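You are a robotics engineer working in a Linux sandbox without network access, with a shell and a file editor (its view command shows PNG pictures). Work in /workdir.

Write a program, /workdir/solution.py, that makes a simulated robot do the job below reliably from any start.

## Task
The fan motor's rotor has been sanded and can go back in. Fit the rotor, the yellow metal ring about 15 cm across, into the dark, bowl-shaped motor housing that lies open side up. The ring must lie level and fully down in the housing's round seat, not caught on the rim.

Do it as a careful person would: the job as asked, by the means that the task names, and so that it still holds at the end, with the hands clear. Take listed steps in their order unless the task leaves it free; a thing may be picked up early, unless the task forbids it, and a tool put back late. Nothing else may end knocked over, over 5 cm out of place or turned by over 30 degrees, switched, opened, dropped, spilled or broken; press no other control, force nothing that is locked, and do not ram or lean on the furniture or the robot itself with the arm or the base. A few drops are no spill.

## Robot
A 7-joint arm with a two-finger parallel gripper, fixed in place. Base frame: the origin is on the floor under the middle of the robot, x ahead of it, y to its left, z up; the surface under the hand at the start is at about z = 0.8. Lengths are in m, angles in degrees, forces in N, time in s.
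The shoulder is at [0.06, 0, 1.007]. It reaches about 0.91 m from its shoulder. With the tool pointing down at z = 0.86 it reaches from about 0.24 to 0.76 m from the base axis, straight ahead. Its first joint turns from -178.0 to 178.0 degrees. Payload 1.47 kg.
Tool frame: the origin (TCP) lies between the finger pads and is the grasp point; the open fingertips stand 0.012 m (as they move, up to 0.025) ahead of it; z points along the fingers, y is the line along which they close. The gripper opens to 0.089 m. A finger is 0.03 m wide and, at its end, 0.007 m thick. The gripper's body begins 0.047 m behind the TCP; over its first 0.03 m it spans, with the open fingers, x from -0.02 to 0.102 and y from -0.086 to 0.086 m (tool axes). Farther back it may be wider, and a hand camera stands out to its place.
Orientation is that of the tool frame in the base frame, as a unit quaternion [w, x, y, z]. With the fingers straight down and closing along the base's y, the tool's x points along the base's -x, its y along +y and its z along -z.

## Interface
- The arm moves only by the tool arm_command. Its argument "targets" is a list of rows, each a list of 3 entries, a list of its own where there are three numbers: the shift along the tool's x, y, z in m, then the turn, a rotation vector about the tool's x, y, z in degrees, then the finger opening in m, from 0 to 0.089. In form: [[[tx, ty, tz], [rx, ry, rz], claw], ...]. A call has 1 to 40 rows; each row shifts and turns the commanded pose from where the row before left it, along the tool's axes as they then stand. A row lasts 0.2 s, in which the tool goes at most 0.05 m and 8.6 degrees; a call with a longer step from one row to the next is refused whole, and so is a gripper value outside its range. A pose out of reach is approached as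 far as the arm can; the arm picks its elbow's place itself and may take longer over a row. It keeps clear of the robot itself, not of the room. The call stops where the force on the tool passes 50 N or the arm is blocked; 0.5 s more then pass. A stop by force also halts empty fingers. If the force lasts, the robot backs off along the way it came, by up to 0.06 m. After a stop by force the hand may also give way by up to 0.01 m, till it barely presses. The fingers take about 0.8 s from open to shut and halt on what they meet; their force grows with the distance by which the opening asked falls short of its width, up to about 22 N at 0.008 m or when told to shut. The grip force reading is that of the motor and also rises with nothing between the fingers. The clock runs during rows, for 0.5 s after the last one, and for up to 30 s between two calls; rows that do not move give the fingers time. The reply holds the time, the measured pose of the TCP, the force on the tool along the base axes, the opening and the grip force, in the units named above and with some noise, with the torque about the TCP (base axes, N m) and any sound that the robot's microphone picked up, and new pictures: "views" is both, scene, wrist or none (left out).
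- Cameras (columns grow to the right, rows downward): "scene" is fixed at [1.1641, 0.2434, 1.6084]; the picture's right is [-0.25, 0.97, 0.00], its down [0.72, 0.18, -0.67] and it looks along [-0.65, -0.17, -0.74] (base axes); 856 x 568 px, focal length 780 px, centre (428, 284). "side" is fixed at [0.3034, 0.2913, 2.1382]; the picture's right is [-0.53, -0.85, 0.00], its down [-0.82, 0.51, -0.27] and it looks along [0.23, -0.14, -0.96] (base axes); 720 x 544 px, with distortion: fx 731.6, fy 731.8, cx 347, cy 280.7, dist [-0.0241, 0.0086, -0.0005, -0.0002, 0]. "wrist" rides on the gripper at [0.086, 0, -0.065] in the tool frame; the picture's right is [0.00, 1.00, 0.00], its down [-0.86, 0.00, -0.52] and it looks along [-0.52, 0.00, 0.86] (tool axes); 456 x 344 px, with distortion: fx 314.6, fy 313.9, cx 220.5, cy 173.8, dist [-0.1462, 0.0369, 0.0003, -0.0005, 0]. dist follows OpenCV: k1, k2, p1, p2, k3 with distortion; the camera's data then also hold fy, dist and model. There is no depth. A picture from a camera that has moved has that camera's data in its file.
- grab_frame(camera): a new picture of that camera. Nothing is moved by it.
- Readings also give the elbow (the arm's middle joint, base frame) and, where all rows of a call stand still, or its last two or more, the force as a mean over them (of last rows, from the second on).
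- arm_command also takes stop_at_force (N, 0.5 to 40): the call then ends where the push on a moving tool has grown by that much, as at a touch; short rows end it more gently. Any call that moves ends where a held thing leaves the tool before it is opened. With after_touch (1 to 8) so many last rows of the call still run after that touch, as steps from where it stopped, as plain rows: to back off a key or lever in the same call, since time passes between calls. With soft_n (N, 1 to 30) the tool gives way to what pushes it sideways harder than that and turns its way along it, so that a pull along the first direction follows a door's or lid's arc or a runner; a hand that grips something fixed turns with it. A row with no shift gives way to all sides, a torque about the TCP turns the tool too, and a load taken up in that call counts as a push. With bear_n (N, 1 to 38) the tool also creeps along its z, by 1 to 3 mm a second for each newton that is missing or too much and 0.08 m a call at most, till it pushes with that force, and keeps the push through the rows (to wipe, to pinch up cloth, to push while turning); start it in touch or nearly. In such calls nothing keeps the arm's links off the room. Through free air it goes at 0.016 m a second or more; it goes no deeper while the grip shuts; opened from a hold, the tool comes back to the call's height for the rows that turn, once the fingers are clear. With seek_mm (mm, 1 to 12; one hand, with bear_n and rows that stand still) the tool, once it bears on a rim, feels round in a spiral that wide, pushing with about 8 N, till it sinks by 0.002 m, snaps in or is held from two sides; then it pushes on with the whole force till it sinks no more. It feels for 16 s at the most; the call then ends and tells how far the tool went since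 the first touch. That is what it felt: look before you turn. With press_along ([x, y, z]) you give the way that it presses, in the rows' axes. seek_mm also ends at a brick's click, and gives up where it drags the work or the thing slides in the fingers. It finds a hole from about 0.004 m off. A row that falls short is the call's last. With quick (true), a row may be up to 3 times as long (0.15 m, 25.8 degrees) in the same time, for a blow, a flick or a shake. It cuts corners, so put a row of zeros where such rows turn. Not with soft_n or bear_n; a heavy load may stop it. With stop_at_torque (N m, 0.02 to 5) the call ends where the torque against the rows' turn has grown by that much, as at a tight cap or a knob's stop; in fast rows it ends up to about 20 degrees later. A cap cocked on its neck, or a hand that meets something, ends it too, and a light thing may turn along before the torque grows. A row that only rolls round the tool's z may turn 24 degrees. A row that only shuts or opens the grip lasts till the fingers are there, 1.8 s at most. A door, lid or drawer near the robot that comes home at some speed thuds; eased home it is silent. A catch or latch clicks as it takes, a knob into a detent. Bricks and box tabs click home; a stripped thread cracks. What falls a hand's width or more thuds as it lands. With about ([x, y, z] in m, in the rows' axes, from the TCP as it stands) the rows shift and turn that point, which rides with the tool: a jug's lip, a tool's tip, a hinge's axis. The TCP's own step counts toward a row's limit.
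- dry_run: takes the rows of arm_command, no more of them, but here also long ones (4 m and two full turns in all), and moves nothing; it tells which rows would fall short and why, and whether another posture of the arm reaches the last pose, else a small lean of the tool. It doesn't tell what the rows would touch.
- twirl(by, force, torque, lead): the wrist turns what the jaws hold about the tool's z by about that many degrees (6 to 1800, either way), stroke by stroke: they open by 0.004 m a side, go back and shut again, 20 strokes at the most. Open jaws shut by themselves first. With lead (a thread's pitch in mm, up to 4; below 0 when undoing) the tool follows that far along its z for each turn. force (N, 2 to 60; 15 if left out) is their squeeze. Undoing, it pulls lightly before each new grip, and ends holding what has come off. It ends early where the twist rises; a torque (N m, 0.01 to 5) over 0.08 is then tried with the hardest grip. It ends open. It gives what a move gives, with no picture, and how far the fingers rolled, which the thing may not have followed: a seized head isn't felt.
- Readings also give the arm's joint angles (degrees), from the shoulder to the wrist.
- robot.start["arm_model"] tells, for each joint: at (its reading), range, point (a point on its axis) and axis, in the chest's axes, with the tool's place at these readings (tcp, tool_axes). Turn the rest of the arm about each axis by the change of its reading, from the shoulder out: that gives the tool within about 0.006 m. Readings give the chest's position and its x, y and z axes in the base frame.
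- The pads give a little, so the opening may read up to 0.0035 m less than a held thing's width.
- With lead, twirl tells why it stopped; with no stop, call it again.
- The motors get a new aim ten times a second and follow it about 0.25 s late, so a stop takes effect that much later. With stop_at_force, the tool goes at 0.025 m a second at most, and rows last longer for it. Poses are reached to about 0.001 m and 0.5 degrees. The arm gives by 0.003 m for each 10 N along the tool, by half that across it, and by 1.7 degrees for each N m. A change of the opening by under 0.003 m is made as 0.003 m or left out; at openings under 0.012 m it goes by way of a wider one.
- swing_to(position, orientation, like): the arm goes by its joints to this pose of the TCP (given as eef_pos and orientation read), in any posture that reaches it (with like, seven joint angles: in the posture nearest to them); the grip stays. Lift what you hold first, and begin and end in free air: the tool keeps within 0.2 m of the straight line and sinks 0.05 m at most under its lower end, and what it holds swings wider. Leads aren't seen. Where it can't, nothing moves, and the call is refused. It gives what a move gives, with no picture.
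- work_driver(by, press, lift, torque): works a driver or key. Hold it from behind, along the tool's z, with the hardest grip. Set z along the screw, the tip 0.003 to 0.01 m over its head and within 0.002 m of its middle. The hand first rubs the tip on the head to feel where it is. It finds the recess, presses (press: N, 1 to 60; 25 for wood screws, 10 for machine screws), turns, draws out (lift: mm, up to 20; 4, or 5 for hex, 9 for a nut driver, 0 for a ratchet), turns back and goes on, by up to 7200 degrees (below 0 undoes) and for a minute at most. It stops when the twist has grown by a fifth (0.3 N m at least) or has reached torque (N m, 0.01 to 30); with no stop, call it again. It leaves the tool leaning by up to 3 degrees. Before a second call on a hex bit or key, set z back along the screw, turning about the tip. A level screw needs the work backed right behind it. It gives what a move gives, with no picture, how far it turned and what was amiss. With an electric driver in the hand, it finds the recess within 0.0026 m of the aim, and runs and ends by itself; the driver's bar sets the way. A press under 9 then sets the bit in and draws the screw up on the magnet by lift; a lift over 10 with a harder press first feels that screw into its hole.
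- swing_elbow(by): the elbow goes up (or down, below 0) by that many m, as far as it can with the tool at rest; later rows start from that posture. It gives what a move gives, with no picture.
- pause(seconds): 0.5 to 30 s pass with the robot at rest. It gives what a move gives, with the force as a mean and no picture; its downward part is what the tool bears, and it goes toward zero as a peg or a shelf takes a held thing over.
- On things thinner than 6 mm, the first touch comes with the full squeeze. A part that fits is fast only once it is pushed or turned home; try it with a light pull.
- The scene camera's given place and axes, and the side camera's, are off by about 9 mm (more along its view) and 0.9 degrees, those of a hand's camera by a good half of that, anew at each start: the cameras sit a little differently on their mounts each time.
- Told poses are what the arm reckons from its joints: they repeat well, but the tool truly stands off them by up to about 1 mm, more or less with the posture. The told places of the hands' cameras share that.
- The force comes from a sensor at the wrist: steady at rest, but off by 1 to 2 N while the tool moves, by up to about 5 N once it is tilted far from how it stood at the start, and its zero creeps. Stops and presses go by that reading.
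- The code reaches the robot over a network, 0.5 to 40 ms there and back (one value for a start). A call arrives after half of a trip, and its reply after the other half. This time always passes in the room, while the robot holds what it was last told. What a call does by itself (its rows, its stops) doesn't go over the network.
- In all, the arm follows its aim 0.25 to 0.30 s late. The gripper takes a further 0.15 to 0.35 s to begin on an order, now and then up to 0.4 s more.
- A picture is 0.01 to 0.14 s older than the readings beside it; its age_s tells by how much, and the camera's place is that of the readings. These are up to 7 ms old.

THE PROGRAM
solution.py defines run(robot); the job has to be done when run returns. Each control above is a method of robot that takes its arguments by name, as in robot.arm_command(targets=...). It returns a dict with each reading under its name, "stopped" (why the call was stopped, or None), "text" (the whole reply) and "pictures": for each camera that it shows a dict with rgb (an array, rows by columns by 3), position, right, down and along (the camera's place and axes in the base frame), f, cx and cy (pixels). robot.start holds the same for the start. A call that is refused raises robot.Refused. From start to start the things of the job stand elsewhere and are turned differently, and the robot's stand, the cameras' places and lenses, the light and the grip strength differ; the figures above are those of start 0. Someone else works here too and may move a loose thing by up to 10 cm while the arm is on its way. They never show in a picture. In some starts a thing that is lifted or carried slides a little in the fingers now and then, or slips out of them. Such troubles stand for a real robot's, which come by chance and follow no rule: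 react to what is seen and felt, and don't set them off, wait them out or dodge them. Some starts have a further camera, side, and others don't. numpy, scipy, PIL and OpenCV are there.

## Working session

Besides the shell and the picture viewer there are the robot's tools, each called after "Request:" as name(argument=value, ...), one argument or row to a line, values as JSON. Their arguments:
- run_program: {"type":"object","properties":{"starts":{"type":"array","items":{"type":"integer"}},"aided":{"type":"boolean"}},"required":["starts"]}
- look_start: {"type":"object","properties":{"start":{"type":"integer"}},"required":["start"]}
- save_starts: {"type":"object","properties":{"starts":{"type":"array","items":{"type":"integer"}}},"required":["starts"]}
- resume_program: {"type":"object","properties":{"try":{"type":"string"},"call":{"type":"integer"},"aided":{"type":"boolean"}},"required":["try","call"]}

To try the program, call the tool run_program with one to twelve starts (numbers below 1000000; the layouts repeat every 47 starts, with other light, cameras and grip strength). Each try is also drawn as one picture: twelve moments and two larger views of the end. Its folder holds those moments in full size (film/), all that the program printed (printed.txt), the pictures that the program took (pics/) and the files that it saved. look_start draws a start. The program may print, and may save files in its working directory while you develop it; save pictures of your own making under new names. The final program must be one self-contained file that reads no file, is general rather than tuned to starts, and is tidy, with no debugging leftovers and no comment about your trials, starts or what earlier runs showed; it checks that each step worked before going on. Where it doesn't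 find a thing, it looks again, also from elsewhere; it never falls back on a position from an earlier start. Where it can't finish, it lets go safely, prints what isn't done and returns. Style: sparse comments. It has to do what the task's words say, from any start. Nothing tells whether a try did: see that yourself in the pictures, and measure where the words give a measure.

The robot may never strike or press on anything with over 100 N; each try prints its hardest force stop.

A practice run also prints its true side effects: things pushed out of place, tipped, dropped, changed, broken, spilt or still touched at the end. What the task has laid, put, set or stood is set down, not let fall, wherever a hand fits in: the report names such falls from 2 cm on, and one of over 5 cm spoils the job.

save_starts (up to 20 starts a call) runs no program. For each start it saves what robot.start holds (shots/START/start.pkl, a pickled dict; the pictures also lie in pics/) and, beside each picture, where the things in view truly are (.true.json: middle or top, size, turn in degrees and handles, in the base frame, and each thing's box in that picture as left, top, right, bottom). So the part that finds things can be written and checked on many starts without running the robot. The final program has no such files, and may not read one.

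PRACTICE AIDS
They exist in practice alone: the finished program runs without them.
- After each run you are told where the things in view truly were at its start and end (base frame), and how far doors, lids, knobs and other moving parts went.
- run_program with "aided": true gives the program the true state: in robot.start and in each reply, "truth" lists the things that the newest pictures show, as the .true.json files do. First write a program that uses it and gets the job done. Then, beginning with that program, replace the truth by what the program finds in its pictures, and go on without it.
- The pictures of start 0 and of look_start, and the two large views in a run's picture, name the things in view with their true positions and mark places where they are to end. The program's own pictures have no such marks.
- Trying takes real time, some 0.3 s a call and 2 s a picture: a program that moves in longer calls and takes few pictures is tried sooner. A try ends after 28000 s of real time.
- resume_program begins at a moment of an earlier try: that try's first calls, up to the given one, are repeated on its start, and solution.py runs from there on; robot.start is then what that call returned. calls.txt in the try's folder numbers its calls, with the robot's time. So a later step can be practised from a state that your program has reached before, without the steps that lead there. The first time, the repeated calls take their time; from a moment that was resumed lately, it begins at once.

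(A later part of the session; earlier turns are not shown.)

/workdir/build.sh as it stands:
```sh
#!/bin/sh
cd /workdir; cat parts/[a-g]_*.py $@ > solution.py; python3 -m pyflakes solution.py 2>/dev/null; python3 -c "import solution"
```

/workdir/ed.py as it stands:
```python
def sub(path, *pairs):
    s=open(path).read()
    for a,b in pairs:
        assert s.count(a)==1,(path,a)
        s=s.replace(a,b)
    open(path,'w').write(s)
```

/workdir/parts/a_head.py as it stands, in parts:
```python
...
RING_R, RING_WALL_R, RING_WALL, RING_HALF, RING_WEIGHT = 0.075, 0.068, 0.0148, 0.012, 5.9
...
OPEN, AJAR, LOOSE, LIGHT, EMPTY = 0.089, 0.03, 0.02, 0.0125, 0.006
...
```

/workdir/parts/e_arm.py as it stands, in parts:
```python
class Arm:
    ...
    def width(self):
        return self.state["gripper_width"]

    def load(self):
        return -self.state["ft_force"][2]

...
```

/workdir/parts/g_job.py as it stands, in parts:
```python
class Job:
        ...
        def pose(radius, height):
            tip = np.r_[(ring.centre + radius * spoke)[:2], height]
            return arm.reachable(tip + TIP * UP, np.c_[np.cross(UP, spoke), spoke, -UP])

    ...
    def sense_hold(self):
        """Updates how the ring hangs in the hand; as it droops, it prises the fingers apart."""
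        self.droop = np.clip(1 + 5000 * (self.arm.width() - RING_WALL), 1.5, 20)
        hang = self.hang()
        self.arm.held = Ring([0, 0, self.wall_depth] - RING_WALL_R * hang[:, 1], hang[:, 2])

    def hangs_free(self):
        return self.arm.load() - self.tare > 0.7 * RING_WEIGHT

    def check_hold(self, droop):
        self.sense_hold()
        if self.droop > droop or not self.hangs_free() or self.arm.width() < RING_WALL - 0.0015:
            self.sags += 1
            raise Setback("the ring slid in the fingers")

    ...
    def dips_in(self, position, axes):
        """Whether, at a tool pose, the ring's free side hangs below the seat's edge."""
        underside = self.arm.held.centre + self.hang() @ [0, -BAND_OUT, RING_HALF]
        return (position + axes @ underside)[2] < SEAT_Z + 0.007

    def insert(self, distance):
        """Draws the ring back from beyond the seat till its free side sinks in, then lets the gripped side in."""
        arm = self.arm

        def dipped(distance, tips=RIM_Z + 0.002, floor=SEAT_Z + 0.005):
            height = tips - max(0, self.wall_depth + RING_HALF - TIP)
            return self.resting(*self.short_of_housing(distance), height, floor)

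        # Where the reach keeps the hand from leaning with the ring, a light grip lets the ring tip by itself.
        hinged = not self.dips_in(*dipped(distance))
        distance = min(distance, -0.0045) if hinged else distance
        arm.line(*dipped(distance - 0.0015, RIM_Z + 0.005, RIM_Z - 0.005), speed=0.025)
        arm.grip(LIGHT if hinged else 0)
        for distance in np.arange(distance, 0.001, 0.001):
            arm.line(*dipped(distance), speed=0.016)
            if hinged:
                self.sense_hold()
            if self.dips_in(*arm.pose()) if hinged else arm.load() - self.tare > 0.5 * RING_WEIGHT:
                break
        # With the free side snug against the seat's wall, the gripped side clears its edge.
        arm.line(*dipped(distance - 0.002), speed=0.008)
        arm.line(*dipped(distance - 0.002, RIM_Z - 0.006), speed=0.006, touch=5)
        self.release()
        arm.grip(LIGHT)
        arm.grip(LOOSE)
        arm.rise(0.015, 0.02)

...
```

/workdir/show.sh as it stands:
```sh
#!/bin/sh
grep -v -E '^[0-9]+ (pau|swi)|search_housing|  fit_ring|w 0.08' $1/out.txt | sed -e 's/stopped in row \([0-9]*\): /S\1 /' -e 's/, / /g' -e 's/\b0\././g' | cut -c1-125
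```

```bash
cd /workdir && tail -n 30 runs/036*/log.txt; for s in 102 110 112 308; do ./show.sh runs/036_start$s | awk '/> (slide|insert)/{p=1} /> let_go/{p=0} p' | cut -c1-100 | head -22; echo; done
```

```text
==> runs/036_start102/log.txt <==
tow => e -55 l 2 z 27 t 0 | H 388 577 y  0 
slide insert [e 0 l 1 z 12 t 7] => e 0 l 1 z 0 t 0 | H 388 577 y  0 
SEATED e 0 l 1 z 0 t 0 | H 388 577 y  0 

==> runs/036_start110/log.txt <==
tow => e -55 l -1 z 27 t 0 | H 438 577 y  0 
slide insert [e 0 l -1 z 9 t 7] => e -1 l -1 z 0 t 0 | H 438 577 y  0 
SEATED e -1 l -1 z 0 t 0 | H 438 577 y  0 

==> runs/036_start112/log.txt <==
tow => e -54 l 1 z 27 t 0 | H 577 338 y 90 
slide insert [e 1 l 0 z 9 t 7] => e 1 l 0 z 0 t 0 | H 579 340 y 89 
SEATED e 1 l 0 z 0 t 0 | H 579 340 y 89 

==> runs/036_start308/log.txt <==
tow !ring slipped out of th => e -189 l 1 z -28 t 0 | H 588 576 y  0 
tow => e -58 l 0 z 27 t 0 | H 588 577 y  0 
slide insert [e 3 l 0 z 9 t 7] => e 3 l 0 z 0 t 0 | H 589 579 y  1 
SEATED e 3 l 0 z 0 t 0 | H 589 579 y  1 
> slide ()
62 arm 126.8 [.304 -.4932 .8843] F [-.3 -.2 -1.8] T [.38 .16 .0] w .0147 J3 -5 
63 arm 129.9 [.3036 -.5364 .8853] F [-.5 .1 -5.7] T [.34 .15 .0] w .0152 J3 -6 
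64 arm 132.2 [.3316 -.5677 .8837] F [-.3 -.4 -5.7] T [.39 .15 .0] w .0152 J3 -6 
65 arm 133.7 [.3316 -.5677 .8849] F [.0 -.2 .3] T [.03 .01 .0] w .0195 J3 -6 
66 arm 134.9 [.3317 -.5676 .8846] F [.3 -.5 .4] T [.17 .16 .07] w .0147 J3 -6 
67 arm 138.8 [.3599 -.5258 .8854] F [-.1 .0 .2] T [.34 .19 .0] w .0147 J3 -6 
69 pic wrist ([.393 -.584 .866] 1) ([.388 -.577 .827] 0)
   search_hub ([ .3883 -.576   .855 ] .675) .1s
> insert (-.004)
70 arm 140.9 [.3577 -.5226 .8844] F [.0 -.3 .3] T [.37 .19 .0] w .0147 J3 -6 
71 arm 143.3 [.3586 -.5238 .8827] F [.2 -.8 .4] T [-.23 -.08 -.06] w .0147 J3 -6 
72 arm 144.2 [.3577 -.5226 .8816] F [.9 -.4 .3] T [-.22 -.28 .0] w .0152 J3 -6 
73 arm 145.2 [.3583 -.5218 .8819] F [1.7 -.3 .4] T [-.21 -.31 .1] w .0152 J3 -6 
74 arm 147.1 [.3563 -.5212 .8808] F [.2 .0 .3] T [.19 .18 -.03] w .0147 J3 -6 
75 arm 148.1 [.3568 -.5195 .8818] F [.3 -.3 .2] T [.36 .22 .0] w .0147 J3 -6 
76 arm 149.0 [.3562 -.5192 .8818] F [.3 -.2 .2] T [.36 .23 -.01] w .0147 J3 -6 
77 arm 150.0 [.357 -.5212 .8813] F [.2 .0 .1] T [.34 .22 .0] w .0147 J3 -6 
78 arm 151.9 [.3559 -.5205 .8785] F [.7 -2.2 2.6] T [.46 .15 -.02] w .0152 J3 -6 
79 pic wrist ([.389 -.577 .852] 7) ([.388 -.577 .828] 0)
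80 arm 153.2 [.356 -.5207 .8789] F [.4 -1.3 3.9] T [.26 .08 -.02] w .0155 J3 -6 
81 arm 154.4 [.3562 -.5211 .8792] F [.2 -1.1 4.5] T [.08 .01 -.02] w .0205 J3 -6 

> slide ()
61 arm 125.0 [.3473 -.5008 .8819] F [-.4 .2 -4.7] T [.26 .16 .0] w .015 J3 -4 
62 arm 127.3 [.3499 -.5436 .8894] F [.5 -.7 .8] T [.01 .0 .07] w .0153 J3 -4 
63 arm 129.7 [.3776 -.5727 .8859] F [-2.7 3.8 7.2] T [-.1 -.08 .0] w .015 J3 -4 
64 arm 131.7 [.3773 -.5723 .8862] F [-.2 .0 .1] T [-.01 -.03 .0] w .0197 J3 -4 
65 arm 132.8 [.3771 -.5721 .8861] F [-.1 -.9 .2] T [.06 .11 -.04] w .015 J3 -4 
66 arm 136.8 [.4054 -.5289 .8813] F [-.4 -.1 .1] T [.05 -.02 -.04] w .015 J3 -4 
68 pic wrist ([.443 -.585 .865] 3) ([.438 -.577 .827] 0)
   search_hub ([ .4361 -.5776  .855 ] .660) .1s
> insert (-.004)
69 arm 139.7 [.4031 -.5263 .8854] F [.2 .1 -.2] T [.21 .16 .02] w .0156 J3 -4 
70 arm 142.0 [.4029 -.5271 .8817] F [.7 -.6 .4] T [-.23 -.18 .04] w .015 J3 -4 
71 arm 143.0 [.4022 -.5258 .8815] F [.0 .2 .3] T [-.34 -.14 .0] w .0153 J3 -4 
72 arm 144.7 [.4018 -.5249 .8818] F [-.1 .6 .7] T [.08 .14 .0] w .015 J3 -4 
73 arm 145.7 [.401 -.5241 .882] F [-.1 .2 .5] T [.16 .13 .0] w .015 J3 -4 
74 arm 146.6 [.401 -.5242 .882] F [.2 .7 .3] T [.09 .15 .02] w .015 J3 -4 
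75 arm 148.4 [.4001 -.5225 .8809] F [-.4 .5 .3] T [.04 .07 -.02] w .015 J3 -4 
76 arm 149.3 [.4011 -.5236 .8816] F [.3 .0 .4] T [.13 .11 .02] w .015 J3 -4 
77 arm 151.7 [.4007 -.5232 .8791] F [.1 -.1 .6] T [.16 .2 -.02] w .0153 J3 -5 S8 the force on the to
78 pic wrist ([.437 -.578 .849] 7) ([.438 -.577 .827] 0)
79 arm 152.9 [.4006 -.5232 .8793] F [-.6 2.2 .2] T [-.01 .06 .01] w .0153 J3 -5 
80 arm 155.2 [.4007 -.5234 .8794] F [-.9 1.2 3.6] T [-.04 .02 -.01] w .0204 J3 -5 

> slide ()
60 arm 126.5 [.4648 .3057 .8816] F [-.2 .2 -4.4] T [-.15 .22 .02] w .0147 J3 -4 
61 arm 129.7 [.4855 .3409 .8876] F [-.2 .0 -5.3] T [-.12 .18 .0] w .0157 J3 -4 
62 arm 132.0 [.5233 .3554 .8839] F [-.2 .1 -4.4] T [-.19 .14 .02] w .0147 J3 -4 
63 arm 134.0 [.5228 .3563 .8836] F [-.2 -.2 .0] T [.02 -.01 -.01] w .0195 J3 -4 
64 arm 135.1 [.5228 .3562 .8835] F [.5 .4 -.1] T [-.06 .13 .01] w .0147 J3 -4 
65 arm 139.1 [.5286 .3055 .8842] F [-.3 -.1 -.6] T [-.19 .24 .0] w .0147 J3 -5 
67 pic wrist ([.586 .343 .867] 1) ([.577 .338 .827] 0)
   search_hub ([.5767 .3386 .855 ] .670) .2s
> insert (-.004)
68 arm 141.3 [.5246 .3055 .8848] F [-.1 .0 -5.4] T [-.17 .2 -.03] w .0157 J3 -5 
69 arm 142.8 [.5272 .3059 .8838] F [-.1 .6 -1.1] T [.11 -.23 .05] w .0147 J3 -5 
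70 arm 144.6 [.5253 .3045 .8803] F [-1.5 .2 -.3] T [.2 -.26 .13] w .0152 J3 -5 
71 arm 145.5 [.5255 .3046 .8806] F [-1.2 .2 -1.3] T [.13 -.18 .11] w .0152 J3 -5 
72 arm 146.5 [.5228 .3032 .8812] F [.0 -.3 -3.5] T [-.11 .11 -.05] w .0147 J3 -5 
73 arm 147.7 [.5249 .3049 .8822] F [-2.4 -1.4 -3.6] T [-.19 .16 .0] w .0147 J3 -5 
74 arm 150.0 [.5248 .305 .8769] F [-3.1 -1.5 2.2] T [-.15 .22 .0] w .0152 J3 -5 
75 pic wrist ([.58 .341 .849] 7) ([.579 .34 .827] 0)
76 arm 151.8 [.5248 .305 .8768] F [-.1 .1 .6] T [-.03 .12 .05] w .0152 J3 -5 
77 arm 152.9 [.5251 .3053 .8781] F [.8 .6 2.9] T [.0 .0 -.02] w .0195 J3 -5 
78 arm 154.3 [.525 .3052 .8901] F [-.3 .1 -.1] T [-.02 -.04 .0] w .02 J3 -5 

> slide ()
83 arm 175.7 [.5344 -.4717 .8814] F [.4 .0 -5.5] T [.27 .33 .0] w .0143 J3 -5 
84 arm 178.2 [.5762 -.4827 .8864] F [.2 .3 -5.8] T [.25 .31 .0] w .0147 J3 -4 
85 arm 181.3 [.5957 -.5204 .8841] F [.4 .2 -5.9] T [.25 .33 -.01] w .0147 J3 -5 
86 arm 183.3 [.5959 -.5204 .8844] F [.4 .2 .0] T [-.03 .06 .0] w .0203 J3 -5 
87 arm 184.4 [.5959 -.5204 .884] F [1.5 -1.1 .0] T [.07 .07 .01] w .0161 J3 -5 
88 arm 188.4 [.5468 -.5317 .884] F [.3 .5 -1.3] T [.24 .33 -.01] w .0161 J3 -5 
90 pic wrist ([.594 -.583 .865] 2) ([.588 -.577 .827] 0)
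   search_hub ([ .5872 -.5769  .855 ] .680) .2s
> insert (-.004)
91 arm 190.6 [.5431 -.5311 .8847] F [-.1 .1 -5.5] T [.25 .26 .0] w .0161 J3 -5 
92 arm 192.6 [.5431 -.5307 .8846] F [.2 .8 -3.8] T [-.01 .13 .03] w .0168 J3 -5 
93 arm 193.6 [.5456 -.5314 .8851] F [-2.0 2.0 -3.1] T [.02 .19 -.06] w .0164 J3 -5 
94 arm 194.7 [.5443 -.5287 .8815] F [.5 .1 -3.9] T [-.04 .08 .01] w .0168 J3 -5 
95 arm 195.7 [.5447 -.5308 .882] F [.2 .9 -4.4] T [.1 .22 .02] w .0168 J3 -5 
96 arm 197.6 [.5447 -.5303 .8749] F [.8 .3 -3.7] T [.06 .15 .05] w .0171 J3 -5 
97 pic wrist ([.591 -.581 .849] 7) ([.589 -.579 .827] 0)
98 arm 198.9 [.545 -.5317 .8749] F [.1 -.8 1.6] T [-.02 .06 .01] w .0196 J3 -5 
99 arm 201.1 [.5442 -.531 .8875] F [.3 .5 .2] T [-.07 .06 -.01] w .0199 J3 -5 
```

```bash
cd /workdir && python3 - <<'E'
from ed import sub
sub('parts/g_job.py',('''            if hinged:
                self.sense_hold()
            if self.dips_in(*arm.pose()) if hinged else arm.load() - self.tare > 0.5 * RING_WEIGHT:
''','''            if self.has_sunk_in():
'''),
('''    def insert(self, distance):''','''    def has_sunk_in(self):
        """A light grip tells it by how far it is prised open, a firm one by the way that it is twisted."""
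        position, axes = self.arm.pose()
        if self.arm.claw == LIGHT:
            self.sense_hold()
            return self.dips_in(position, axes)
        return self.arm.state["ft_torque"] @ axes[:, 0] < 0

    def insert(self, distance):'''),
('''    def hangs_free(self):
        return self.arm.load() - self.tare > 0.7 * RING_WEIGHT

''',''),
('''        if self.droop > droop or not self.hangs_free() or self.arm.width() < RING_WALL - 0.0015:''','''        hangs_free = self.arm.load() - self.tare > 0.7 * RING_WEIGHT
        if self.droop > droop or not hangs_free or self.arm.width() < RING_WALL - 0.0015:'''))
E
./build.sh parts/x_trace.py
```

```text
(no output)
```

Request:
run_program(
  starts=[114,115,116,117,118,119,121,122,123,124],
)

```text
start 114: the program ran to its end; ended at 168 s after 99 calls; force stops 0; side effects: none; picture: runs/037_start114/film.png
truly, at the start (base frame, m): rotor ring middle [0.001, -0.787, 0.815], turned 0.0 degrees; rotor seat of the housing top [0.388, -0.576, 0.828], turned 0.0 degrees; steel pipe stand middle [0.075, -0.576, 0.953], turned 0.0 degrees; old dusting brush middle [-0.155, -0.58, 0.806], turned -38.0 degrees; knotted cable stub middle [-0.215, -0.568, 0.804], turned 0.0 degrees; yellow wire offcut middle [-0.212, -0.59, 0.801], turned 0.0 degrees; tangled white offcut middle [-0.196, -0.605, 0.801], turned 0.0 degrees; capacitor lead middle [-0.218, -0.61, 0.806]; capacitor lead middle [-0.215, -0.617, 0.805]; old silver capacitor middle [-0.261, -0.619, 0.813], turned -69.0 degrees; torn foil wrapper middle [-0.142, -0.716, 0.813], its own corners [[-0.154, -0.757, 0.82], [-0.103, -0.733, 0.806], [-0.13, -0.676, 0.804], [-0.181, -0.7, 0.816]], 100% lying open; slotted blade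 screw middle [-0.159, -0.755, 0.817], turned 0.0 degrees; slotted blade screw middle [-0.284, -0.695, 0.817], turned 0.0 degrees; thin green wire middle [-0.354, -0.599, 0.801]; black taped joint middle [0.147, -0.665, 0.809], turned -15.0 degrees; round hub plate middle [-0.247, -0.778, 0.863], turned 0.0 degrees
truly, at the end (base frame, m): rotor ring middle [0.385, -0.577, 0.84], turned 2.0 degrees; rotor seat of the housing top [0.387, -0.577, 0.828], turned 1.0 degrees; red nozzle cap middle [0.335, -0.726, 0.939], turned 0.0 degrees; steel pipe stand middle [0.075, -0.576, 0.953], turned 0.0 degrees; dark motor housing middle [0.387, -0.577, 0.827], turned 1.0 degrees; tan oil bottle middle [0.335, -0.726, 0.859], turned 0.0 degrees; old ball bearing middle [0.387, -0.577, 0.816], turned 1.0 degrees; red combination pliers middle [0.166, -0.693, 0.81], turned -148.0 degrees; jaw of the red combination pliers middle [0.184, -0.699, 0.81], turned to 0.0 degrees (shut 0.0, open 32.0); black taped joint middle [0.147, -0.665, 0.809], turned -15.0 degrees; white wire curl middle [0.154, -0.681, 0.804], turned 0.0 degrees; blue bottle cap middle [0.435, -0.887, 1.052], turned 0.0 degrees; black stator lead middle [0.315, -0.845, 0.856]; torn cardboard scrap middle [0.144, -0.748, 0.805], turned 0.0 degrees; dark grey water bottle middle [0.435, -0.887, 0.929], turned 0.0 degrees; wound stator middle [0.333, -0.873, 0.872], turned -14.0 degrees
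truly, parts that move: jaw of the red combination pliers turns from 0 (shut) to 32 (open) degrees: -0 at the start, -0 to -0 on the way, 0 at the end; jaw of the old red pliers turns from 0 (shut) to 32 (open) degrees: 0 at the start, 0 to 0 on the way, 0 at the end

start 115: the program ran to its end; ended at 239 s after 128 calls; force stops 0; side effects: carton flap was changed; picture: runs/037_start115/film.png
truly, at the start (base frame, m): rotor ring middle [0.787, -0.049, 0.815], turned 90.0 degrees; rotor seat of the housing top [0.576, 0.338, 0.828], turned 90.0 degrees; dark motor housing middle [0.576, 0.338, 0.827], turned 90.0 degrees; old ball bearing middle [0.576, 0.338, 0.816], turned 90.0 degrees; red nozzle cap middle [0.726, 0.285, 0.939], turned 90.0 degrees; steel pipe stand middle [0.576, 0.025, 0.953], turned 90.0 degrees; tan oil bottle middle [0.726, 0.285, 0.859], turned 90.0 degrees; red combination pliers middle [0.693, 0.116, 0.81], turned -58.0 degrees; black taped joint middle [0.665, 0.097, 0.809], turned 75.0 degrees; jaw of the red combination pliers middle [0.699, 0.134, 0.81], turned to -0.0 degrees (shut 0.0, open 32.0)
truly, at the end (base frame, m): rotor ring middle [0.58, 0.34, 0.84], turned -50.0 degrees; rotor seat of the housing top [0.578, 0.339, 0.828], turned 90.0 degrees; red nozzle cap middle [0.726, 0.285, 0.939], turned 90.0 degrees; tan oil bottle middle [0.726, 0.285, 0.859], turned 90.0 degrees; dark motor housing middle [0.578, 0.339, 0.827], turned 90.0 degrees; old ball bearing middle [0.578, 0.339, 0.816], turned 90.0 degrees; steel pipe stand middle [0.576, 0.025, 0.953], turned 90.0 degrees; red combination pliers middle [0.693, 0.116, 0.81], turned -58.0 degrees; jaw of the red combination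 pliers middle [0.699, 0.134, 0.81], turned to -0.0 degrees (shut 0.0, open 32.0); black taped joint middle [0.665, 0.097, 0.809], turned 75.0 degrees; blue bottle cap middle [0.887, 0.385, 1.052], turned 90.0 degrees; black stator lead middle [0.845, 0.265, 0.856]; torn cardboard scrap middle [0.748, 0.094, 0.805], turned 90.0 degrees; dark grey water bottle middle [0.887, 0.385, 0.929], turned 90.0 degrees; wound stator middle [0.873, 0.283, 0.872], turned 76.0 degrees; red stator lead middle [0.891, 0.252, 0.863]
truly, parts that move: jaw of the red combination pliers turns from 0 (shut) to 32 (open) degrees: -0 at the start, -0 to -0 on the way, -0 at the end; jaw of the old red pliers turns from 0 (shut) to 32 (open) degrees: 0 at the start, 0 to 0 on the way, 0 at the end

start 116: the program ran to its end; ended at 168 s after 97 calls; force stops 0; side effects: none; picture: runs/037_start116/film.png
truly, at the start (base frame, m): rotor ring middle [0.051, -0.787, 0.815], turned 0.0 degrees; rotor seat of the housing top [0.438, -0.576, 0.828], turned 0.0 degrees; steel pipe stand middle [0.125, -0.576, 0.953], turned 0.0 degrees; old dusting brush middle [-0.105, -0.58, 0.806], turned -38.0 degrees; black taped joint middle [0.197, -0.665, 0.809], turned -15.0 degrees; white wire curl middle [0.204, -0.681, 0.804], turned 0.0 degrees; red combination pliers middle [0.216, -0.693, 0.81], turned -148.0 degrees; knotted cable stub middle [-0.165, -0.568, 0.804], turned 0.0 degrees; jaw of the red combination pliers middle [0.234, -0.699, 0.81], turned to -0.0 degrees (shut 0.0, open 32.0); yellow wire offcut middle [-0.162, -0.59, 0.801], turned 0.0 degrees
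truly, at the end (base frame, m): rotor ring middle [0.439, -0.578, 0.84], turned 22.0 degrees; rotor seat of the housing top [0.439, -0.578, 0.828], turned 0.0 degrees; red nozzle cap middle [0.385, -0.726, 0.939], turned 0.0 degrees; tan oil bottle middle [0.385, -0.726, 0.859], turned 0.0 degrees; dark motor housing middle [0.439, -0.578, 0.827], turned 0.0 degrees; old ball bearing middle [0.439, -0.578, 0.816], turned 0.0 degrees; steel pipe stand middle [0.125, -0.576, 0.953], turned 0.0 degrees; red combination pliers middle [0.216, -0.693, 0.81], turned -148.0 degrees; jaw of the red combination pliers middle [0.234, -0.699, 0.81], turned to 0.0 degrees (shut 0.0, open 32.0); black taped joint middle [0.197, -0.665, 0.809], turned -15.0 degrees; white wire curl middle [0.204, -0.681, 0.804], turned 0.0 degrees; blue bottle cap middle [0.485, -0.887, 1.052], turned 0.0 degrees; black stator lead middle [0.365, -0.845, 0.856]; torn cardboard scrap middle [0.194, -0.748, 0.805], turned 0.0 degrees; dark grey water bottle middle [0.485, -0.887, 0.929], turned 0.0 degrees; wound stator middle [0.383, -0.873, 0.872], turned -14.0 degrees
truly, parts that move: jaw of the red combination pliers turns from 0 (shut) to 32 (open) degrees: -0 at the start, -0 to -0 on the way, 0 at the end; jaw of the old red pliers turns from 0 (shut) to 32 (open) degrees: 0 at the start, 0 to 0 on the way, 0 at the end

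start 117: the program ran to its end; ended at 222 s after 124 calls; force stops 0; side effects: none; picture: runs/037_start117/film.png
truly, at the start (base frame, m): rotor ring middle [0.001, -0.787, 0.815], turned 0.0 degrees; rotor seat of the housing top [0.388, -0.576, 0.828], turned 0.0 degrees; steel pipe stand middle [0.075, -0.576, 0.953], turned 0.0 degrees; dark motor housing middle [0.388, -0.576, 0.827], turned 0.0 degrees; old ball bearing middle [0.388, -0.576, 0.816], turned 0.0 degrees; red nozzle cap middle [0.335, -0.726, 0.939], turned 0.0 degrees
truly, at the end (base frame, m): rotor ring middle [0.388, -0.579, 0.84], turned -176.0 degrees; rotor seat of the housing top [0.388, -0.578, 0.828], turned 0.0 degrees; red nozzle cap middle [0.335, -0.726, 0.939], turned 0.0 degrees; dark motor housing middle [0.388, -0.578, 0.827], turned 0.0 degrees; tan oil bottle middle [0.335, -0.726, 0.859], turned 0.0 degrees; old ball bearing middle [0.388, -0.578, 0.816], turned 0.0 degrees; steel pipe stand middle [0.075, -0.576, 0.953], turned 0.0 degrees; red combination pliers middle [0.166, -0.693, 0.81], turned -148.0 degrees; jaw of the red combination pliers middle [0.184, -0.699, 0.81], turned to 0.0 degrees (shut 0.0, open 32.0); black taped joint middle [0.147, -0.665, 0.809], turned -15.0 degrees; white wire curl middle [0.154, -0.681, 0.804], turned 0.0 degrees; blue bottle cap middle [0.435, -0.887, 1.052], turned 0.0 degrees; black stator lead middle [0.315, -0.845, 0.856]; torn cardboard scrap middle [0.144, -0.748, 0.805], turned 0.0 degrees; dark grey water bottle middle [0.435, -0.887, 0.929], turned 0.0 degrees; wound stator middle [0.333, -0.873, 0.872], turned -14.0 degrees
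truly, parts that move: jaw of the red combination pliers turns from 0 (shut) to 32 (open) degrees: -0 at the start, -0 to -0 on the way, 0 at the end; jaw of the old red pliers turns from 0 (shut) to 32 (open) degrees: 0 at the start, 0 to 0 on the way, 0 at the end

start 118: the program ran to its end; ended at 142 s after 83 calls; force stops 0; side effects: none; picture: runs/037_start118/film.png
truly, at the start (base frame, m): rotor ring middle [0.787, -0.049, 0.815], turned 90.0 degrees; rotor seat of the housing top [0.576, 0.338, 0.828], turned 90.0 degrees; steel pipe stand middle [0.576, 0.025, 0.953], turned 90.0 degrees; old dusting brush middle [0.58, -0.205, 0.806], turned 52.0 degrees; knotted cable stub middle [0.568, -0.265, 0.804], turned 90.0 degrees; yellow wire offcut middle [0.59, -0.262, 0.801], turned 90.0 degrees; capacitor lead middle [0.61, -0.268, 0.806]; capacitor lead middle [0.617, -0.265, 0.805]; old silver capacitor middle [0.619, -0.311, 0.813], turned 21.0 degrees; torn foil wrapper middle [0.716, -0.192, 0.813], its own corners [[0.757, -0.204, 0.82], [0.733, -0.153, 0.806], [0.676, -0.18, 0.804], [0.7, -0.231, 0.816]], 100% lying open; thin green wire middle [0.599, -0.404, 0.801]
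truly, at the end (base frame, m): rotor ring middle [0.577, 0.339, 0.84], turned 79.0 degrees; rotor seat of the housing top [0.576, 0.338, 0.828], turned 90.0 degrees; red nozzle cap middle [0.726, 0.285, 0.939], turned 90.0 degrees; dark motor housing middle [0.576, 0.338, 0.827], turned 90.0 degrees; tan oil bottle middle [0.726, 0.285, 0.859], turned 90.0 degrees; old ball bearing middle [0.576, 0.338, 0.816], turned 90.0 degrees; steel pipe stand middle [0.576, 0.025, 0.953], turned 90.0 degrees; red combination pliers middle [0.693, 0.116, 0.81], turned -58.0 degrees; jaw of the red combination pliers middle [0.699, 0.134, 0.81], turned to -0.0 degrees (shut 0.0, open 32.0); black taped joint middle [0.665, 0.097, 0.809], turned 75.0 degrees; white wire curl middle [0.681, 0.104, 0.804], turned 90.0 degrees; blue bottle cap middle [0.887, 0.385, 1.052], turned 90.0 degrees; black stator lead middle [0.845, 0.265, 0.856]; torn cardboard scrap middle [0.748, 0.094, 0.805], turned 90.0 degrees; dark grey water bottle middle [0.887, 0.385, 0.929], turned 90.0 degrees; wound stator middle [0.873, 0.283, 0.872], turned 76.0 degrees
truly, parts that move: jaw of the red combination pliers turns from 0 (shut) to 32 (open) degrees: -0 at the start, -0 to -0 on the way, -0 at the end; jaw of the old red pliers turns from 0 (shut) to 32 (open) degrees: 0 at the start, 0 to 0 on the way, -0 at the end

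start 119: the program ran to its end; ended at 240 s after 141 calls; force stops 0; side effects: none; picture: runs/037_start119/film.png
truly, at the start (base frame, m): rotor ring middle [0.051, -0.787, 0.815], turned 0.0 degrees; rotor seat of the housing top [0.438, -0.576, 0.828], turned 0.0 degrees; dark motor housing middle [0.438, -0.576, 0.827], turned 0.0 degrees; old ball bearing middle [0.438, -0.576, 0.816], turned 0.0 degrees; steel pipe stand middle [0.125, -0.576, 0.953], turned 0.0 degrees; red nozzle cap middle [0.385, -0.726, 0.939], turned 0.0 degrees; tan oil bottle middle [0.385, -0.726, 0.859], turned 0.0 degrees; black taped joint middle [0.197, -0.665, 0.809], turned -15.0 degrees; red combination pliers middle [0.216, -0.693, 0.81], turned -148.0 degrees; jaw of the red combination pliers middle [0.234, -0.699, 0.81], turned to -0.0 degrees (shut 0.0, open 32.0); white wire curl middle [0.204, -0.681, 0.804], turned 0.0 degrees
truly, at the end (base frame, m): rotor ring middle [0.436, -0.579, 0.84], turned -69.0 degrees; rotor seat of the housing top [0.437, -0.578, 0.828], turned 2.0 degrees; red nozzle cap middle [0.385, -0.726, 0.939], turned 0.0 degrees; tan oil bottle middle [0.385, -0.726, 0.859], turned 0.0 degrees; dark motor housing middle [0.437, -0.578, 0.827], turned 2.0 degrees; steel pipe stand middle [0.125, -0.576, 0.953], turned 0.0 degrees; old ball bearing middle [0.437, -0.578, 0.816], turned 2.0 degrees; red combination pliers middle [0.216, -0.693, 0.81], turned -148.0 degrees; jaw of the red combination pliers middle [0.234, -0.699, 0.81], turned to 0.0 degrees (shut 0.0, open 32.0); black taped joint middle [0.197, -0.665, 0.809], turned -15.0 degrees; white wire curl middle [0.204, -0.681, 0.804], turned 0.0 degrees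; blue bottle cap middle [0.485, -0.887, 1.052], turned 0.0 degrees; black stator lead middle [0.365, -0.845, 0.856]; torn cardboard scrap middle [0.194, -0.748, 0.805], turned 0.0 degrees; dark grey water bottle middle [0.485, -0.887, 0.929], turned 0.0 degrees; wound stator middle [0.383, -0.873, 0.872], turned -14.0 degrees
truly, parts that move: jaw of the red combination pliers turns from 0 (shut) to 32 (open) degrees: -0 at the start, -0 to -0 on the way, 0 at the end; jaw of the old red pliers turns from 0 (shut) to 32 (open) degrees: 0 at the start, 0 to 0.2 on the way, 0.2 at the end

start 121: the program ran to its end; ended at 227 s after 123 calls; force stops 0; side effects: none; picture: runs/037_start121/film.png
truly, at the start (base frame, m): rotor ring middle [0.787, -0.049, 0.815], turned 90.0 degrees; rotor seat of the housing top [0.576, 0.338, 0.828], turned 90.0 degrees; steel pipe stand middle [0.576, 0.025, 0.953], turned 90.0 degrees; dark motor housing middle [0.576, 0.338, 0.827], turned 90.0 degrees; old ball bearing middle [0.576, 0.338, 0.816], turned 90.0 degrees; black taped joint middle [0.665, 0.097, 0.809], turned 75.0 degrees; red combination pliers middle [0.693, 0.117, 0.81], turned -58.0 degrees; red nozzle cap middle [0.726, 0.285, 0.939], turned 90.0 degrees; jaw of the red combination pliers middle [0.699, 0.134, 0.81], turned to -0.0 degrees (shut 0.0, open 32.0)
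truly, at the end (base frame, m): rotor ring middle [0.579, 0.341, 0.84], turned -53.0 degrees; rotor seat of the housing top [0.578, 0.34, 0.828], turned 89.0 degrees; red nozzle cap middle [0.726, 0.285, 0.939], turned 90.0 degrees; tan oil bottle middle [0.726, 0.285, 0.859], turned 90.0 degrees; dark motor housing middle [0.578, 0.34, 0.827], turned 89.0 degrees; old ball bearing middle [0.578, 0.34, 0.816], turned 89.0 degrees; steel pipe stand middle [0.575, 0.025, 0.953], turned 90.0 degrees; red combination pliers middle [0.693, 0.116, 0.81], turned -58.0 degrees; jaw of the red combination pliers middle [0.699, 0.134, 0.81], turned to -0.0 degrees (shut 0.0, open 32.0); black taped joint middle [0.665, 0.097, 0.809], turned 75.0 degrees; white wire curl middle [0.68, 0.104, 0.804], turned 90.0 degrees; blue bottle cap middle [0.886, 0.385, 1.052], turned 90.0 degrees; black stator lead middle [0.845, 0.265, 0.856]; torn cardboard scrap middle [0.748, 0.094, 0.805], turned 90.0 degrees; dark grey water bottle middle [0.886, 0.385, 0.929], turned 90.0 degrees; wound stator middle [0.873, 0.283, 0.872], turned 76.0 degrees
truly, parts that move: jaw of the red combination pliers turns from 0 (shut) to 32 (open) degrees: -0 at the start, -0 to -0 on the way, -0 at the end; jaw of the old red pliers turns from 0 (shut) to 32 (open) degrees: 0 at the start, 0 to 0 on the way, 0 at the end

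start 122: the program ran to its end; ended at 197 s after 117 calls; force stops 0; side effects: none; picture: runs/037_start122/film.png
truly, at the start (base frame, m): rotor ring middle [0.051, -0.787, 0.815], turned 0.0 degrees; rotor seat of the housing top [0.438, -0.576, 0.828], turned 0.0 degrees; steel pipe stand middle [0.125, -0.576, 0.953], turned 0.0 degrees; dark motor housing middle [0.438, -0.576, 0.827], turned 0.0 degrees; old ball bearing middle [0.438, -0.576, 0.816], turned 0.0 degrees; black taped joint middle [0.197, -0.665, 0.809], turned -15.0 degrees; red combination pliers middle [0.216, -0.693, 0.81], turned -148.0 degrees; white wire curl middle [0.204, -0.681, 0.804], turned 0.0 degrees; red nozzle cap middle [0.385, -0.726, 0.939], turned 0.0 degrees; jaw of the red combination pliers middle [0.234, -0.699, 0.81], turned to -0.0 degrees (shut 0.0, open 32.0); tan oil bottle middle [0.385, -0.726, 0.859], turned 0.0 degrees; torn cardboard scrap middle [0.194, -0.748, 0.805], turned 0.0 degrees
truly, at the end (base frame, m): rotor ring middle [0.44, -0.577, 0.84], turned 18.0 degrees; rotor seat of the housing top [0.439, -0.577, 0.828], turned 0.0 degrees; red nozzle cap middle [0.385, -0.726, 0.939], turned 0.0 degrees; dark motor housing middle [0.439, -0.577, 0.827], turned 0.0 degrees; tan oil bottle middle [0.385, -0.726, 0.859], turned 0.0 degrees; old ball bearing middle [0.439, -0.577, 0.816], turned 0.0 degrees; steel pipe stand middle [0.125, -0.576, 0.953], turned 0.0 degrees; red combination pliers middle [0.216, -0.693, 0.81], turned -148.0 degrees; jaw of the red combination pliers middle [0.234, -0.699, 0.81], turned to 0.0 degrees (shut 0.0, open 32.0); black taped joint middle [0.197, -0.665, 0.809], turned -15.0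 degrees; white wire curl middle [0.204, -0.681, 0.804], turned 0.0 degrees; blue bottle cap middle [0.485, -0.887, 1.052], turned 0.0 degrees; black stator lead middle [0.365, -0.845, 0.856]; torn cardboard scrap middle [0.194, -0.748, 0.805], turned 0.0 degrees; dark grey water bottle middle [0.485, -0.887, 0.929], turned 0.0 degrees; wound stator middle [0.383, -0.873, 0.872], turned -14.0 degrees
truly, parts that move: jaw of the red combination pliers turns from 0 (shut) to 32 (open) degrees: -0 at the start, -0 to -0 on the way, 0 at the end; jaw of the old red pliers turns from 0 (shut) to 32 (open) degrees: 0 at the start, 0 to 0 on the way, 0 at the end

start 123: the program ran to its end; ended at 120 s after 66 calls; force stops 0; side effects: none; picture: runs/037_start123/film.png
truly, at the start (base frame, m): rotor ring middle [0.001, -0.787, 0.815], turned 0.0 degrees; rotor seat of the housing top [0.388, -0.576, 0.828], turned 0.0 degrees; knotted cable stub middle [-0.215, -0.568, 0.804], turned 0.0 degrees; yellow wire offcut middle [-0.212, -0.59, 0.801], turned 0.0 degrees; old dusting brush middle [-0.155, -0.58, 0.806], turned -38.0 degrees; old silver capacitor middle [-0.261, -0.619, 0.813], turned -69.0 degrees; capacitor lead middle [-0.218, -0.61, 0.806]; tangled white offcut middle [-0.196, -0.605, 0.801], turned 0.0 degrees; capacitor lead middle [-0.215, -0.617, 0.805]; thin green wire middle [-0.354, -0.599, 0.801]; bent green wire middle [-0.376, -0.616, 0.801]; slotted blade screw middle [-0.284, -0.695, 0.817], turned 0.0 degrees; steel pipe stand middle [0.075, -0.576, 0.953], turned 0.0 degrees; small hub screw middle [-0.237, -0.756, 0.863], turned 0.0 degrees; torn foil wrapper middle [-0.142, -0.716, 0.813], its own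 corners [[-0.154, -0.757, 0.82], [-0.103, -0.733, 0.806], [-0.13, -0.676, 0.804], [-0.181, -0.7, 0.816]], 100% lying open; round hub plate middle [-0.247, -0.778, 0.863], turned 0.0 degrees
truly, at the end (base frame, m): rotor ring middle [0.388, -0.577, 0.84], turned 5.0 degrees; rotor seat of the housing top [0.387, -0.576, 0.828], turned 0.0 degrees; red nozzle cap middle [0.335, -0.726, 0.939], turned 0.0 degrees; dark motor housing middle [0.387, -0.576, 0.827], turned 0.0 degrees; tan oil bottle middle [0.335, -0.726, 0.859], turned 0.0 degrees; steel pipe stand middle [0.075, -0.576, 0.953], turned 0.0 degrees; old ball bearing middle [0.387, -0.576, 0.816], turned 0.0 degrees; red combination pliers middle [0.166, -0.693, 0.81], turned -148.0 degrees; jaw of the red combination pliers middle [0.184, -0.699, 0.81], turned to 0.0 degrees (shut 0.0, open 32.0); black taped joint middle [0.147, -0.665, 0.809], turned -15.0 degrees; white wire curl middle [0.154, -0.681, 0.804], turned 0.0 degrees; blue bottle cap middle [0.435, -0.887, 1.052], turned 0.0 degrees; black stator lead middle [0.315, -0.845, 0.856]; torn cardboard scrap middle [0.144, -0.748, 0.805], turned 0.0 degrees; dark grey water bottle middle [0.435, -0.887, 0.929], turned 0.0 degrees; wound stator middle [0.333, -0.873, 0.872], turned -14.0 degrees
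truly, parts that move: jaw of the red combination pliers turns from 0 (shut) to 32 (open) degrees: -0 at the start, -0 to -0 on the way, 0 at the end; jaw of the old red pliers turns from 0 (shut) to 32 (open) degrees: 0 at the start, 0 to 0 on the way, 0 at the end

start 124: the program ran to its end; ended at 151 s after 86 calls; force stops 0; side effects: none; picture: runs/037_start124/film.png
truly, at the start (base frame, m): rotor ring middle [0.787, -0.049, 0.815], turned 90.0 degrees; rotor seat of the housing top [0.576, 0.338, 0.828], turned 90.0 degrees; steel pipe stand middle [0.576, 0.025, 0.953], turned 90.0 degrees; dark motor housing middle [0.576, 0.338, 0.827], turned 90.0 degrees; old ball bearing middle [0.576, 0.338, 0.816], turned 90.0 degrees; black taped joint middle [0.665, 0.097, 0.809], turned 75.0 degrees; red nozzle cap middle [0.726, 0.285, 0.939], turned 90.0 degrees; red combination pliers middle [0.693, 0.117, 0.81], turned -58.0 degrees; jaw of the red combination pliers middle [0.699, 0.134, 0.81], turned to -0.0 degrees (shut 0.0, open 32.0); tan oil bottle middle [0.726, 0.285, 0.859], turned 90.0 degrees
truly, at the end (base frame, m): rotor ring middle [0.576, 0.338, 0.84], turned 118.0 degrees; rotor seat of the housing top [0.576, 0.338, 0.828], turned 90.0 degrees; red nozzle cap middle [0.726, 0.285, 0.939], turned 90.0 degrees; dark motor housing middle [0.576, 0.338, 0.827], turned 90.0 degrees; tan oil bottle middle [0.726, 0.285, 0.859], turned 90.0 degrees; old ball bearing middle [0.576, 0.338, 0.816], turned 90.0 degrees; steel pipe stand middle [0.576, 0.025, 0.953], turned 90.0 degrees; red combination pliers middle [0.693, 0.117, 0.81], turned -58.0 degrees; jaw of the red combination pliers middle [0.699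, 0.134, 0.81], turned to -0.0 degrees (shut 0.0, open 32.0); black taped joint middle [0.665, 0.097, 0.809], turned 75.0 degrees; blue bottle cap middle [0.886, 0.385, 1.052], turned 90.0 degrees; black stator lead middle [0.845, 0.265, 0.856]; torn cardboard scrap middle [0.748, 0.094, 0.805], turned 90.0 degrees; dark grey water bottle middle [0.886, 0.385, 0.929], turned 90.0 degrees; wound stator middle [0.873, 0.283, 0.872], turned 76.0 degrees; red stator lead middle [0.891, 0.253, 0.863]
truly, parts that move: jaw of the red combination pliers turns from 0 (shut) to 32 (open) degrees: -0 at the start, -0 to -0 on the way, -0 at the end; jaw of the old red pliers turns from 0 (shut) to 32 (open) degrees: 0 at the start, 0 to 0 on the way, 0 at the end
```

```bash
cd /workdir && cat > sum.sh <<'E'
#!/bin/sh
for d in runs/$1_*; do echo "${d#runs/}: $(cat $d/out.txt $d/printed.txt 2>/dev/null | grep -E '^(Setback|On the way|In looking|Not done|The rotor|> (nudge|tow|free|slide|insert|cross|bring))' | sed -e 's/Setback: /!/; s/the ring //; s/ the fingers//; s/The rotor lies.*/OK/; s/^> \([a-z]*\).*/\1/' | cut -c1-60 | tr -s ' \n' ' ')"; done
E
./sum.sh 037
```

```text
037_start114: bring !slid in. !is no longer where it was seen. bring cross insert OK 
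037_start115: bring !slid in. bring !slid in. tow slide insert OK 
037_start116: bring !slid in. !is no longer where it was seen. bring cross insert OK 
037_start117: bring !slid in. bring !slid in. tow slide insert OK 
037_start118: bring !slipped out of. bring cross insert OK 
037_start119: bring !slipped out of. bring cross !slid in. !is no longer where it was seen. cross !slipped out of. cross insert OK 
037_start121: bring !slid in. bring !slid in. tow slide insert OK 
037_start122: bring !slid in. bring !slipped out of. bring !slipped out of. bring cross insert OK 
037_start123: bring cross insert OK 
037_start124: bring !slipped out of. bring cross insert OK 
```

```bash
cd /workdir && python3 - <<'E'
import json,glob
seen={}
for s in range(0,50):
    T=[]
    for f in glob.glob(f'shots/{s}/pics/*.true.json')+glob.glob(f'shots/{s}/*.true.json'):
        j=json.load(open(f)); T+= j if isinstance(j,list) else j.get('things',[])
    r=[t for t in T if t['name']=='rotor ring']
    if r and abs((r[0].get('centre') or r[0].get('middle'))[0]-.787)<.01:
        for t in T:
            if 'cart' in t['name'] or 'flap' in t['name']: seen[json.dumps({k:v for k,v in t.items() if k!='box'})]=1
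for k in list(seen)[:12]: print(k[:260])
E
./show.sh runs/037_start115 | grep -E '^[0-9]+ arm|^>' | sed -n '8,75p' | grep -v look_at | cut -c1-100
```

```text
25 arm 53.4 [.7622 -.1136 1.012] F [-.5 .1 -.4] T [-.03 -.08 .0] w .0297 J3 1 
26 arm 55.5 [.7286 -.0842 .8726] F [-.1 .1 -.6] T [-.02 -.01 .0] w .0297 J3 7 
29 arm 59.5 [.7286 -.0853 .8628] F [-.1 .3 -.7] T [-.06 -.01 .01] w .0297 J3 6 
30 arm 62.5 [.7287 -.0851 .8362] F [-.6 .1 -.3] T [-.02 -.08 .01] w .0297 J3 6 
31 arm 65.0 [.729 -.0847 .8283] F [.4 .3 .8] T [-.01 .06 .0] w .0297 J3 6 
32 arm 66.6 [.7289 -.0852 .8286] F [.3 .3 2.4] T [.02 -.01 .02] w .0147 J3 6 
> bring ()
33 arm 68.6 [.7278 -.0854 .8581] F [.1 .3 -6.5] T [-.26 .37 .01] w .0157 J3 7 
34 arm 71.7 [.6879 -.2094 .8574] F [-.2 6.9 -5.8] T [-.08 .32 .52] w .0164 J3 4 
> let_go ()
35 arm 73.0 [.6884 -.2083 .8526] F [-.7 1.6 -6.2] T [-.13 .33 .11] w .0161 J3 4 S4 the force on the 
36 arm 74.4 [.6887 -.2087 .8534] F [-.1 .5 -.7] T [-.07 -.03 -.01] w .0297 J3 4 
37 arm 76.0 [.6856 -.2102 .8928] F [-.2 .0 -.3] T [-.01 -.03 .0] w .0297 J3 3 
38 arm 77.4 [.6857 -.21 .9497] F [-.2 .2 -.7] T [-.05 -.01 .0] w .0297 J3 3 
39 arm 79.4 [.7256 -.2073 1.0116] F [-.4 .0 -.7] T [-.01 -.04 .0] w .0297 J3 0 
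> pick (Ring([ .7519 -.1835  .8261] t9.0) . -.002)
43 arm 84.3 [.7256 -.2072 1.0114] F [-.2 .3 -.4] T [-.06 -.03 .0] w .0301 J3 0 
44 arm 86.5 [.6801 -.1595 .8746] F [-.3 .1 -.5] T [-.04 -.05 -.01] w .0301 J3 -6 
47 arm 89.0 [.6825 -.1616 .8629] F [-.6 .2 -.2] T [-.05 -.07 .01] w .0301 J3 -6 
48 arm 91.7 [.6838 -.1641 .8375] F [-.4 .4 .0] T [-.09 -.04 -.01] w .0301 J3 -6 
49 arm 94.1 [.6859 -.1654 .8316] F [-1.0 .0 .6] T [-.01 -.05 .02] w .0304 J3 -6 S9 the force on the 
50 arm 95.5 [.6858 -.1653 .8317] F [-.5 .3 1.4] T [-.04 -.01 .0] w .0147 J3 -6 
> bring ()
51 arm 97.4 [.6854 -.1667 .8607] F [-.3 .2 -6.3] T [.06 .36 -.01] w .0147 J3 -4 
52 arm 100.5 [.554 -.2024 .8599] F [-.1 -.1 -6.5] T [.15 .37 -.01] w .0147 J3 -8 
53 arm 103.3 [.4215 -.1906 .8606] F [-.5 .2 -6.3] T [.14 .28 -.01] w .0147 J3 -11 
54 arm 106.2 [.3527 -.0819 .8618] F [-.3 -.2 -6.4] T [.13 .3 .01] w .0157 J3 -4 
55 arm 109.0 [.3465 .0438 .8611] F [-.2 .2 -6.1] T [-.12 .38 -.01] w .0157 J3 4 
56 arm 111.7 [.3099 .1622 .8618] F [-.1 .0 -6.4] T [-.21 .33 .0] w .0157 J3 14 
> let_go ()
57 arm 114.5 [.3103 .1626 .8272] F [.0 .5 -6.1] T [-.29 .33 .0] w .0147 J3 14 S10 the force on the t
58 arm 115.7 [.3104 .1627 .8274] F [-.1 .2 -.8] T [-.04 .0 -.02] w .0297 J3 14 
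59 arm 117.4 [.3099 .1615 .8681] F [-.2 .0 -.4] T [.0 -.03 -.01] w .0297 J3 14 
60 arm 119.2 [.3097 .1624 .9503] F [-.2 .4 -.3] T [-.06 -.01 -.01] w .0297 J3 12 
61 arm 121.1 [.4013 .174 1.0115] F [-.4 .1 -.4] T [-.02 -.06 -.01] w .0297 J3 7 
> pick (Ring([.3669 .1991 .8128] t0.3) . -.002)
65 arm 125.8 [.4012 .1739 1.0115] F [-.4 .4 -.3] T [-.07 -.06 .0] w .0304 J3 7 
66 arm 128.2 [.3093 .1629 .8703] F [.0 .3 -.2] T [-.06 .0 -.01] w .0304 J3 15 
69 arm 130.7 [.3094 .1621 .8587] F [-.1 .3 -.3] T [-.05 -.02 .0] w .0304 J3 15 
70 arm 133.6 [.3099 .1624 .8329] F [-.1 .1 -.2] T [-.04 -.02 -.01] w .0304 J3 16 
71 arm 136.2 [.3103 .1626 .8251] F [-.2 .2 .3] T [-.06 -.03 -.01] w .0304 J3 16 S10 the force on the
72 arm 137.4 [.3102 .1626 .8254] F [.9 1.2 2.1] T [.03 .01 .05] w .0147 J3 16 
> tow ()
73 arm 138.3 [.311 .1628 .8354] F [-1.1 .5 -2.6] T [-.09 -.14 .01] w .0147 J3 16 
74 arm 145.7 [.3774 .2069 .8477] F [.3 .9 -3.5] T [-.05 -.08 -.12] w .0147 J3 14 
75 arm 153.1 [.445 .2507 .8592] F [-1.4 .6 -3.7] T [-.03 -.09 -.12] w .0147 J3 8 
76 arm 154.7 [.4533 .2555 .8889] F [-.3 .1 -5.9] T [.07 -.24 -.02] w .0147 J3 8 
77 arm 157.6 [.5297 .3057 .9079] F [-.2 .2 -6.0] T [.1 -.25 -.05] w .0147 J3 5 
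78 arm 160.8 [.5572 .3234 .8807] F [-.6 -.2 -4.3] T [.14 -.28 .0] w .0147 J3 8 
79 arm 162.4 [.5875 .3431 .8807] F [-1.3 -.6 -.4] T [-.05 -.05 .01] w .0147 J3 8 
> let_go ()
80 arm 163.8 [.5876 .3433 .8797] F [-.3 .1 -.5] T [-.04 -.04 .0] w .0304 J3 8 
81 arm 165.5 [.5877 .3436 .92] F [-.2 .4 -.5] T [-.06 -.03 -.03] w .0304 J3 8 
82 arm 166.5 [.5878 .3438 .9501] F [-.5 .4 -.6] T [-.06 -.07 -.02] w .0304 J3 9 
83 arm 174.0 [.5972 .32 1.0248] F [-.4 .0 -.4] T [-.01 -.04 -.01] w .0304 J3 -18 
> pick (Ring([.5319 .3057 .8673] t0.3) . .003)
91 arm 182.5 [.5529 .2896 1.0355] F [-.2 .4 -.5] T [-.07 -.01 -.01] w .0301 J3 0 
92 arm 184.4 [.4742 .2697 .9246] F [.0 .1 -.3] T [-.01 .0 -.01] w .0301 J3 0 
95 arm 186.9 [.4743 .2684 .914] F [-.4 .1 .1] T [-.03 -.04 .0] w .0301 J3 0 
96 arm 189.5 [.4747 .2688 .891] F [.1 .2 -.3] T [-.04 .02 .0] w .0301 J3 0 
97 arm 191.7 [.4748 .2687 .8819] F [-.4 .2 -.5] T [-.02 -.05 -.01] w .0301 J3 0 
98 arm 192.8 [.4749 .2687 .8818] F [.2 .3 -.1] T [-.04 -.05 -.07] w .0143 J3 0 
> slide ()
99 arm 195.6 [.5025 .2478 .8818] F [-.6 .5 -1.7] T [-.24 .2 .0] w .0143 J3 -1 
```

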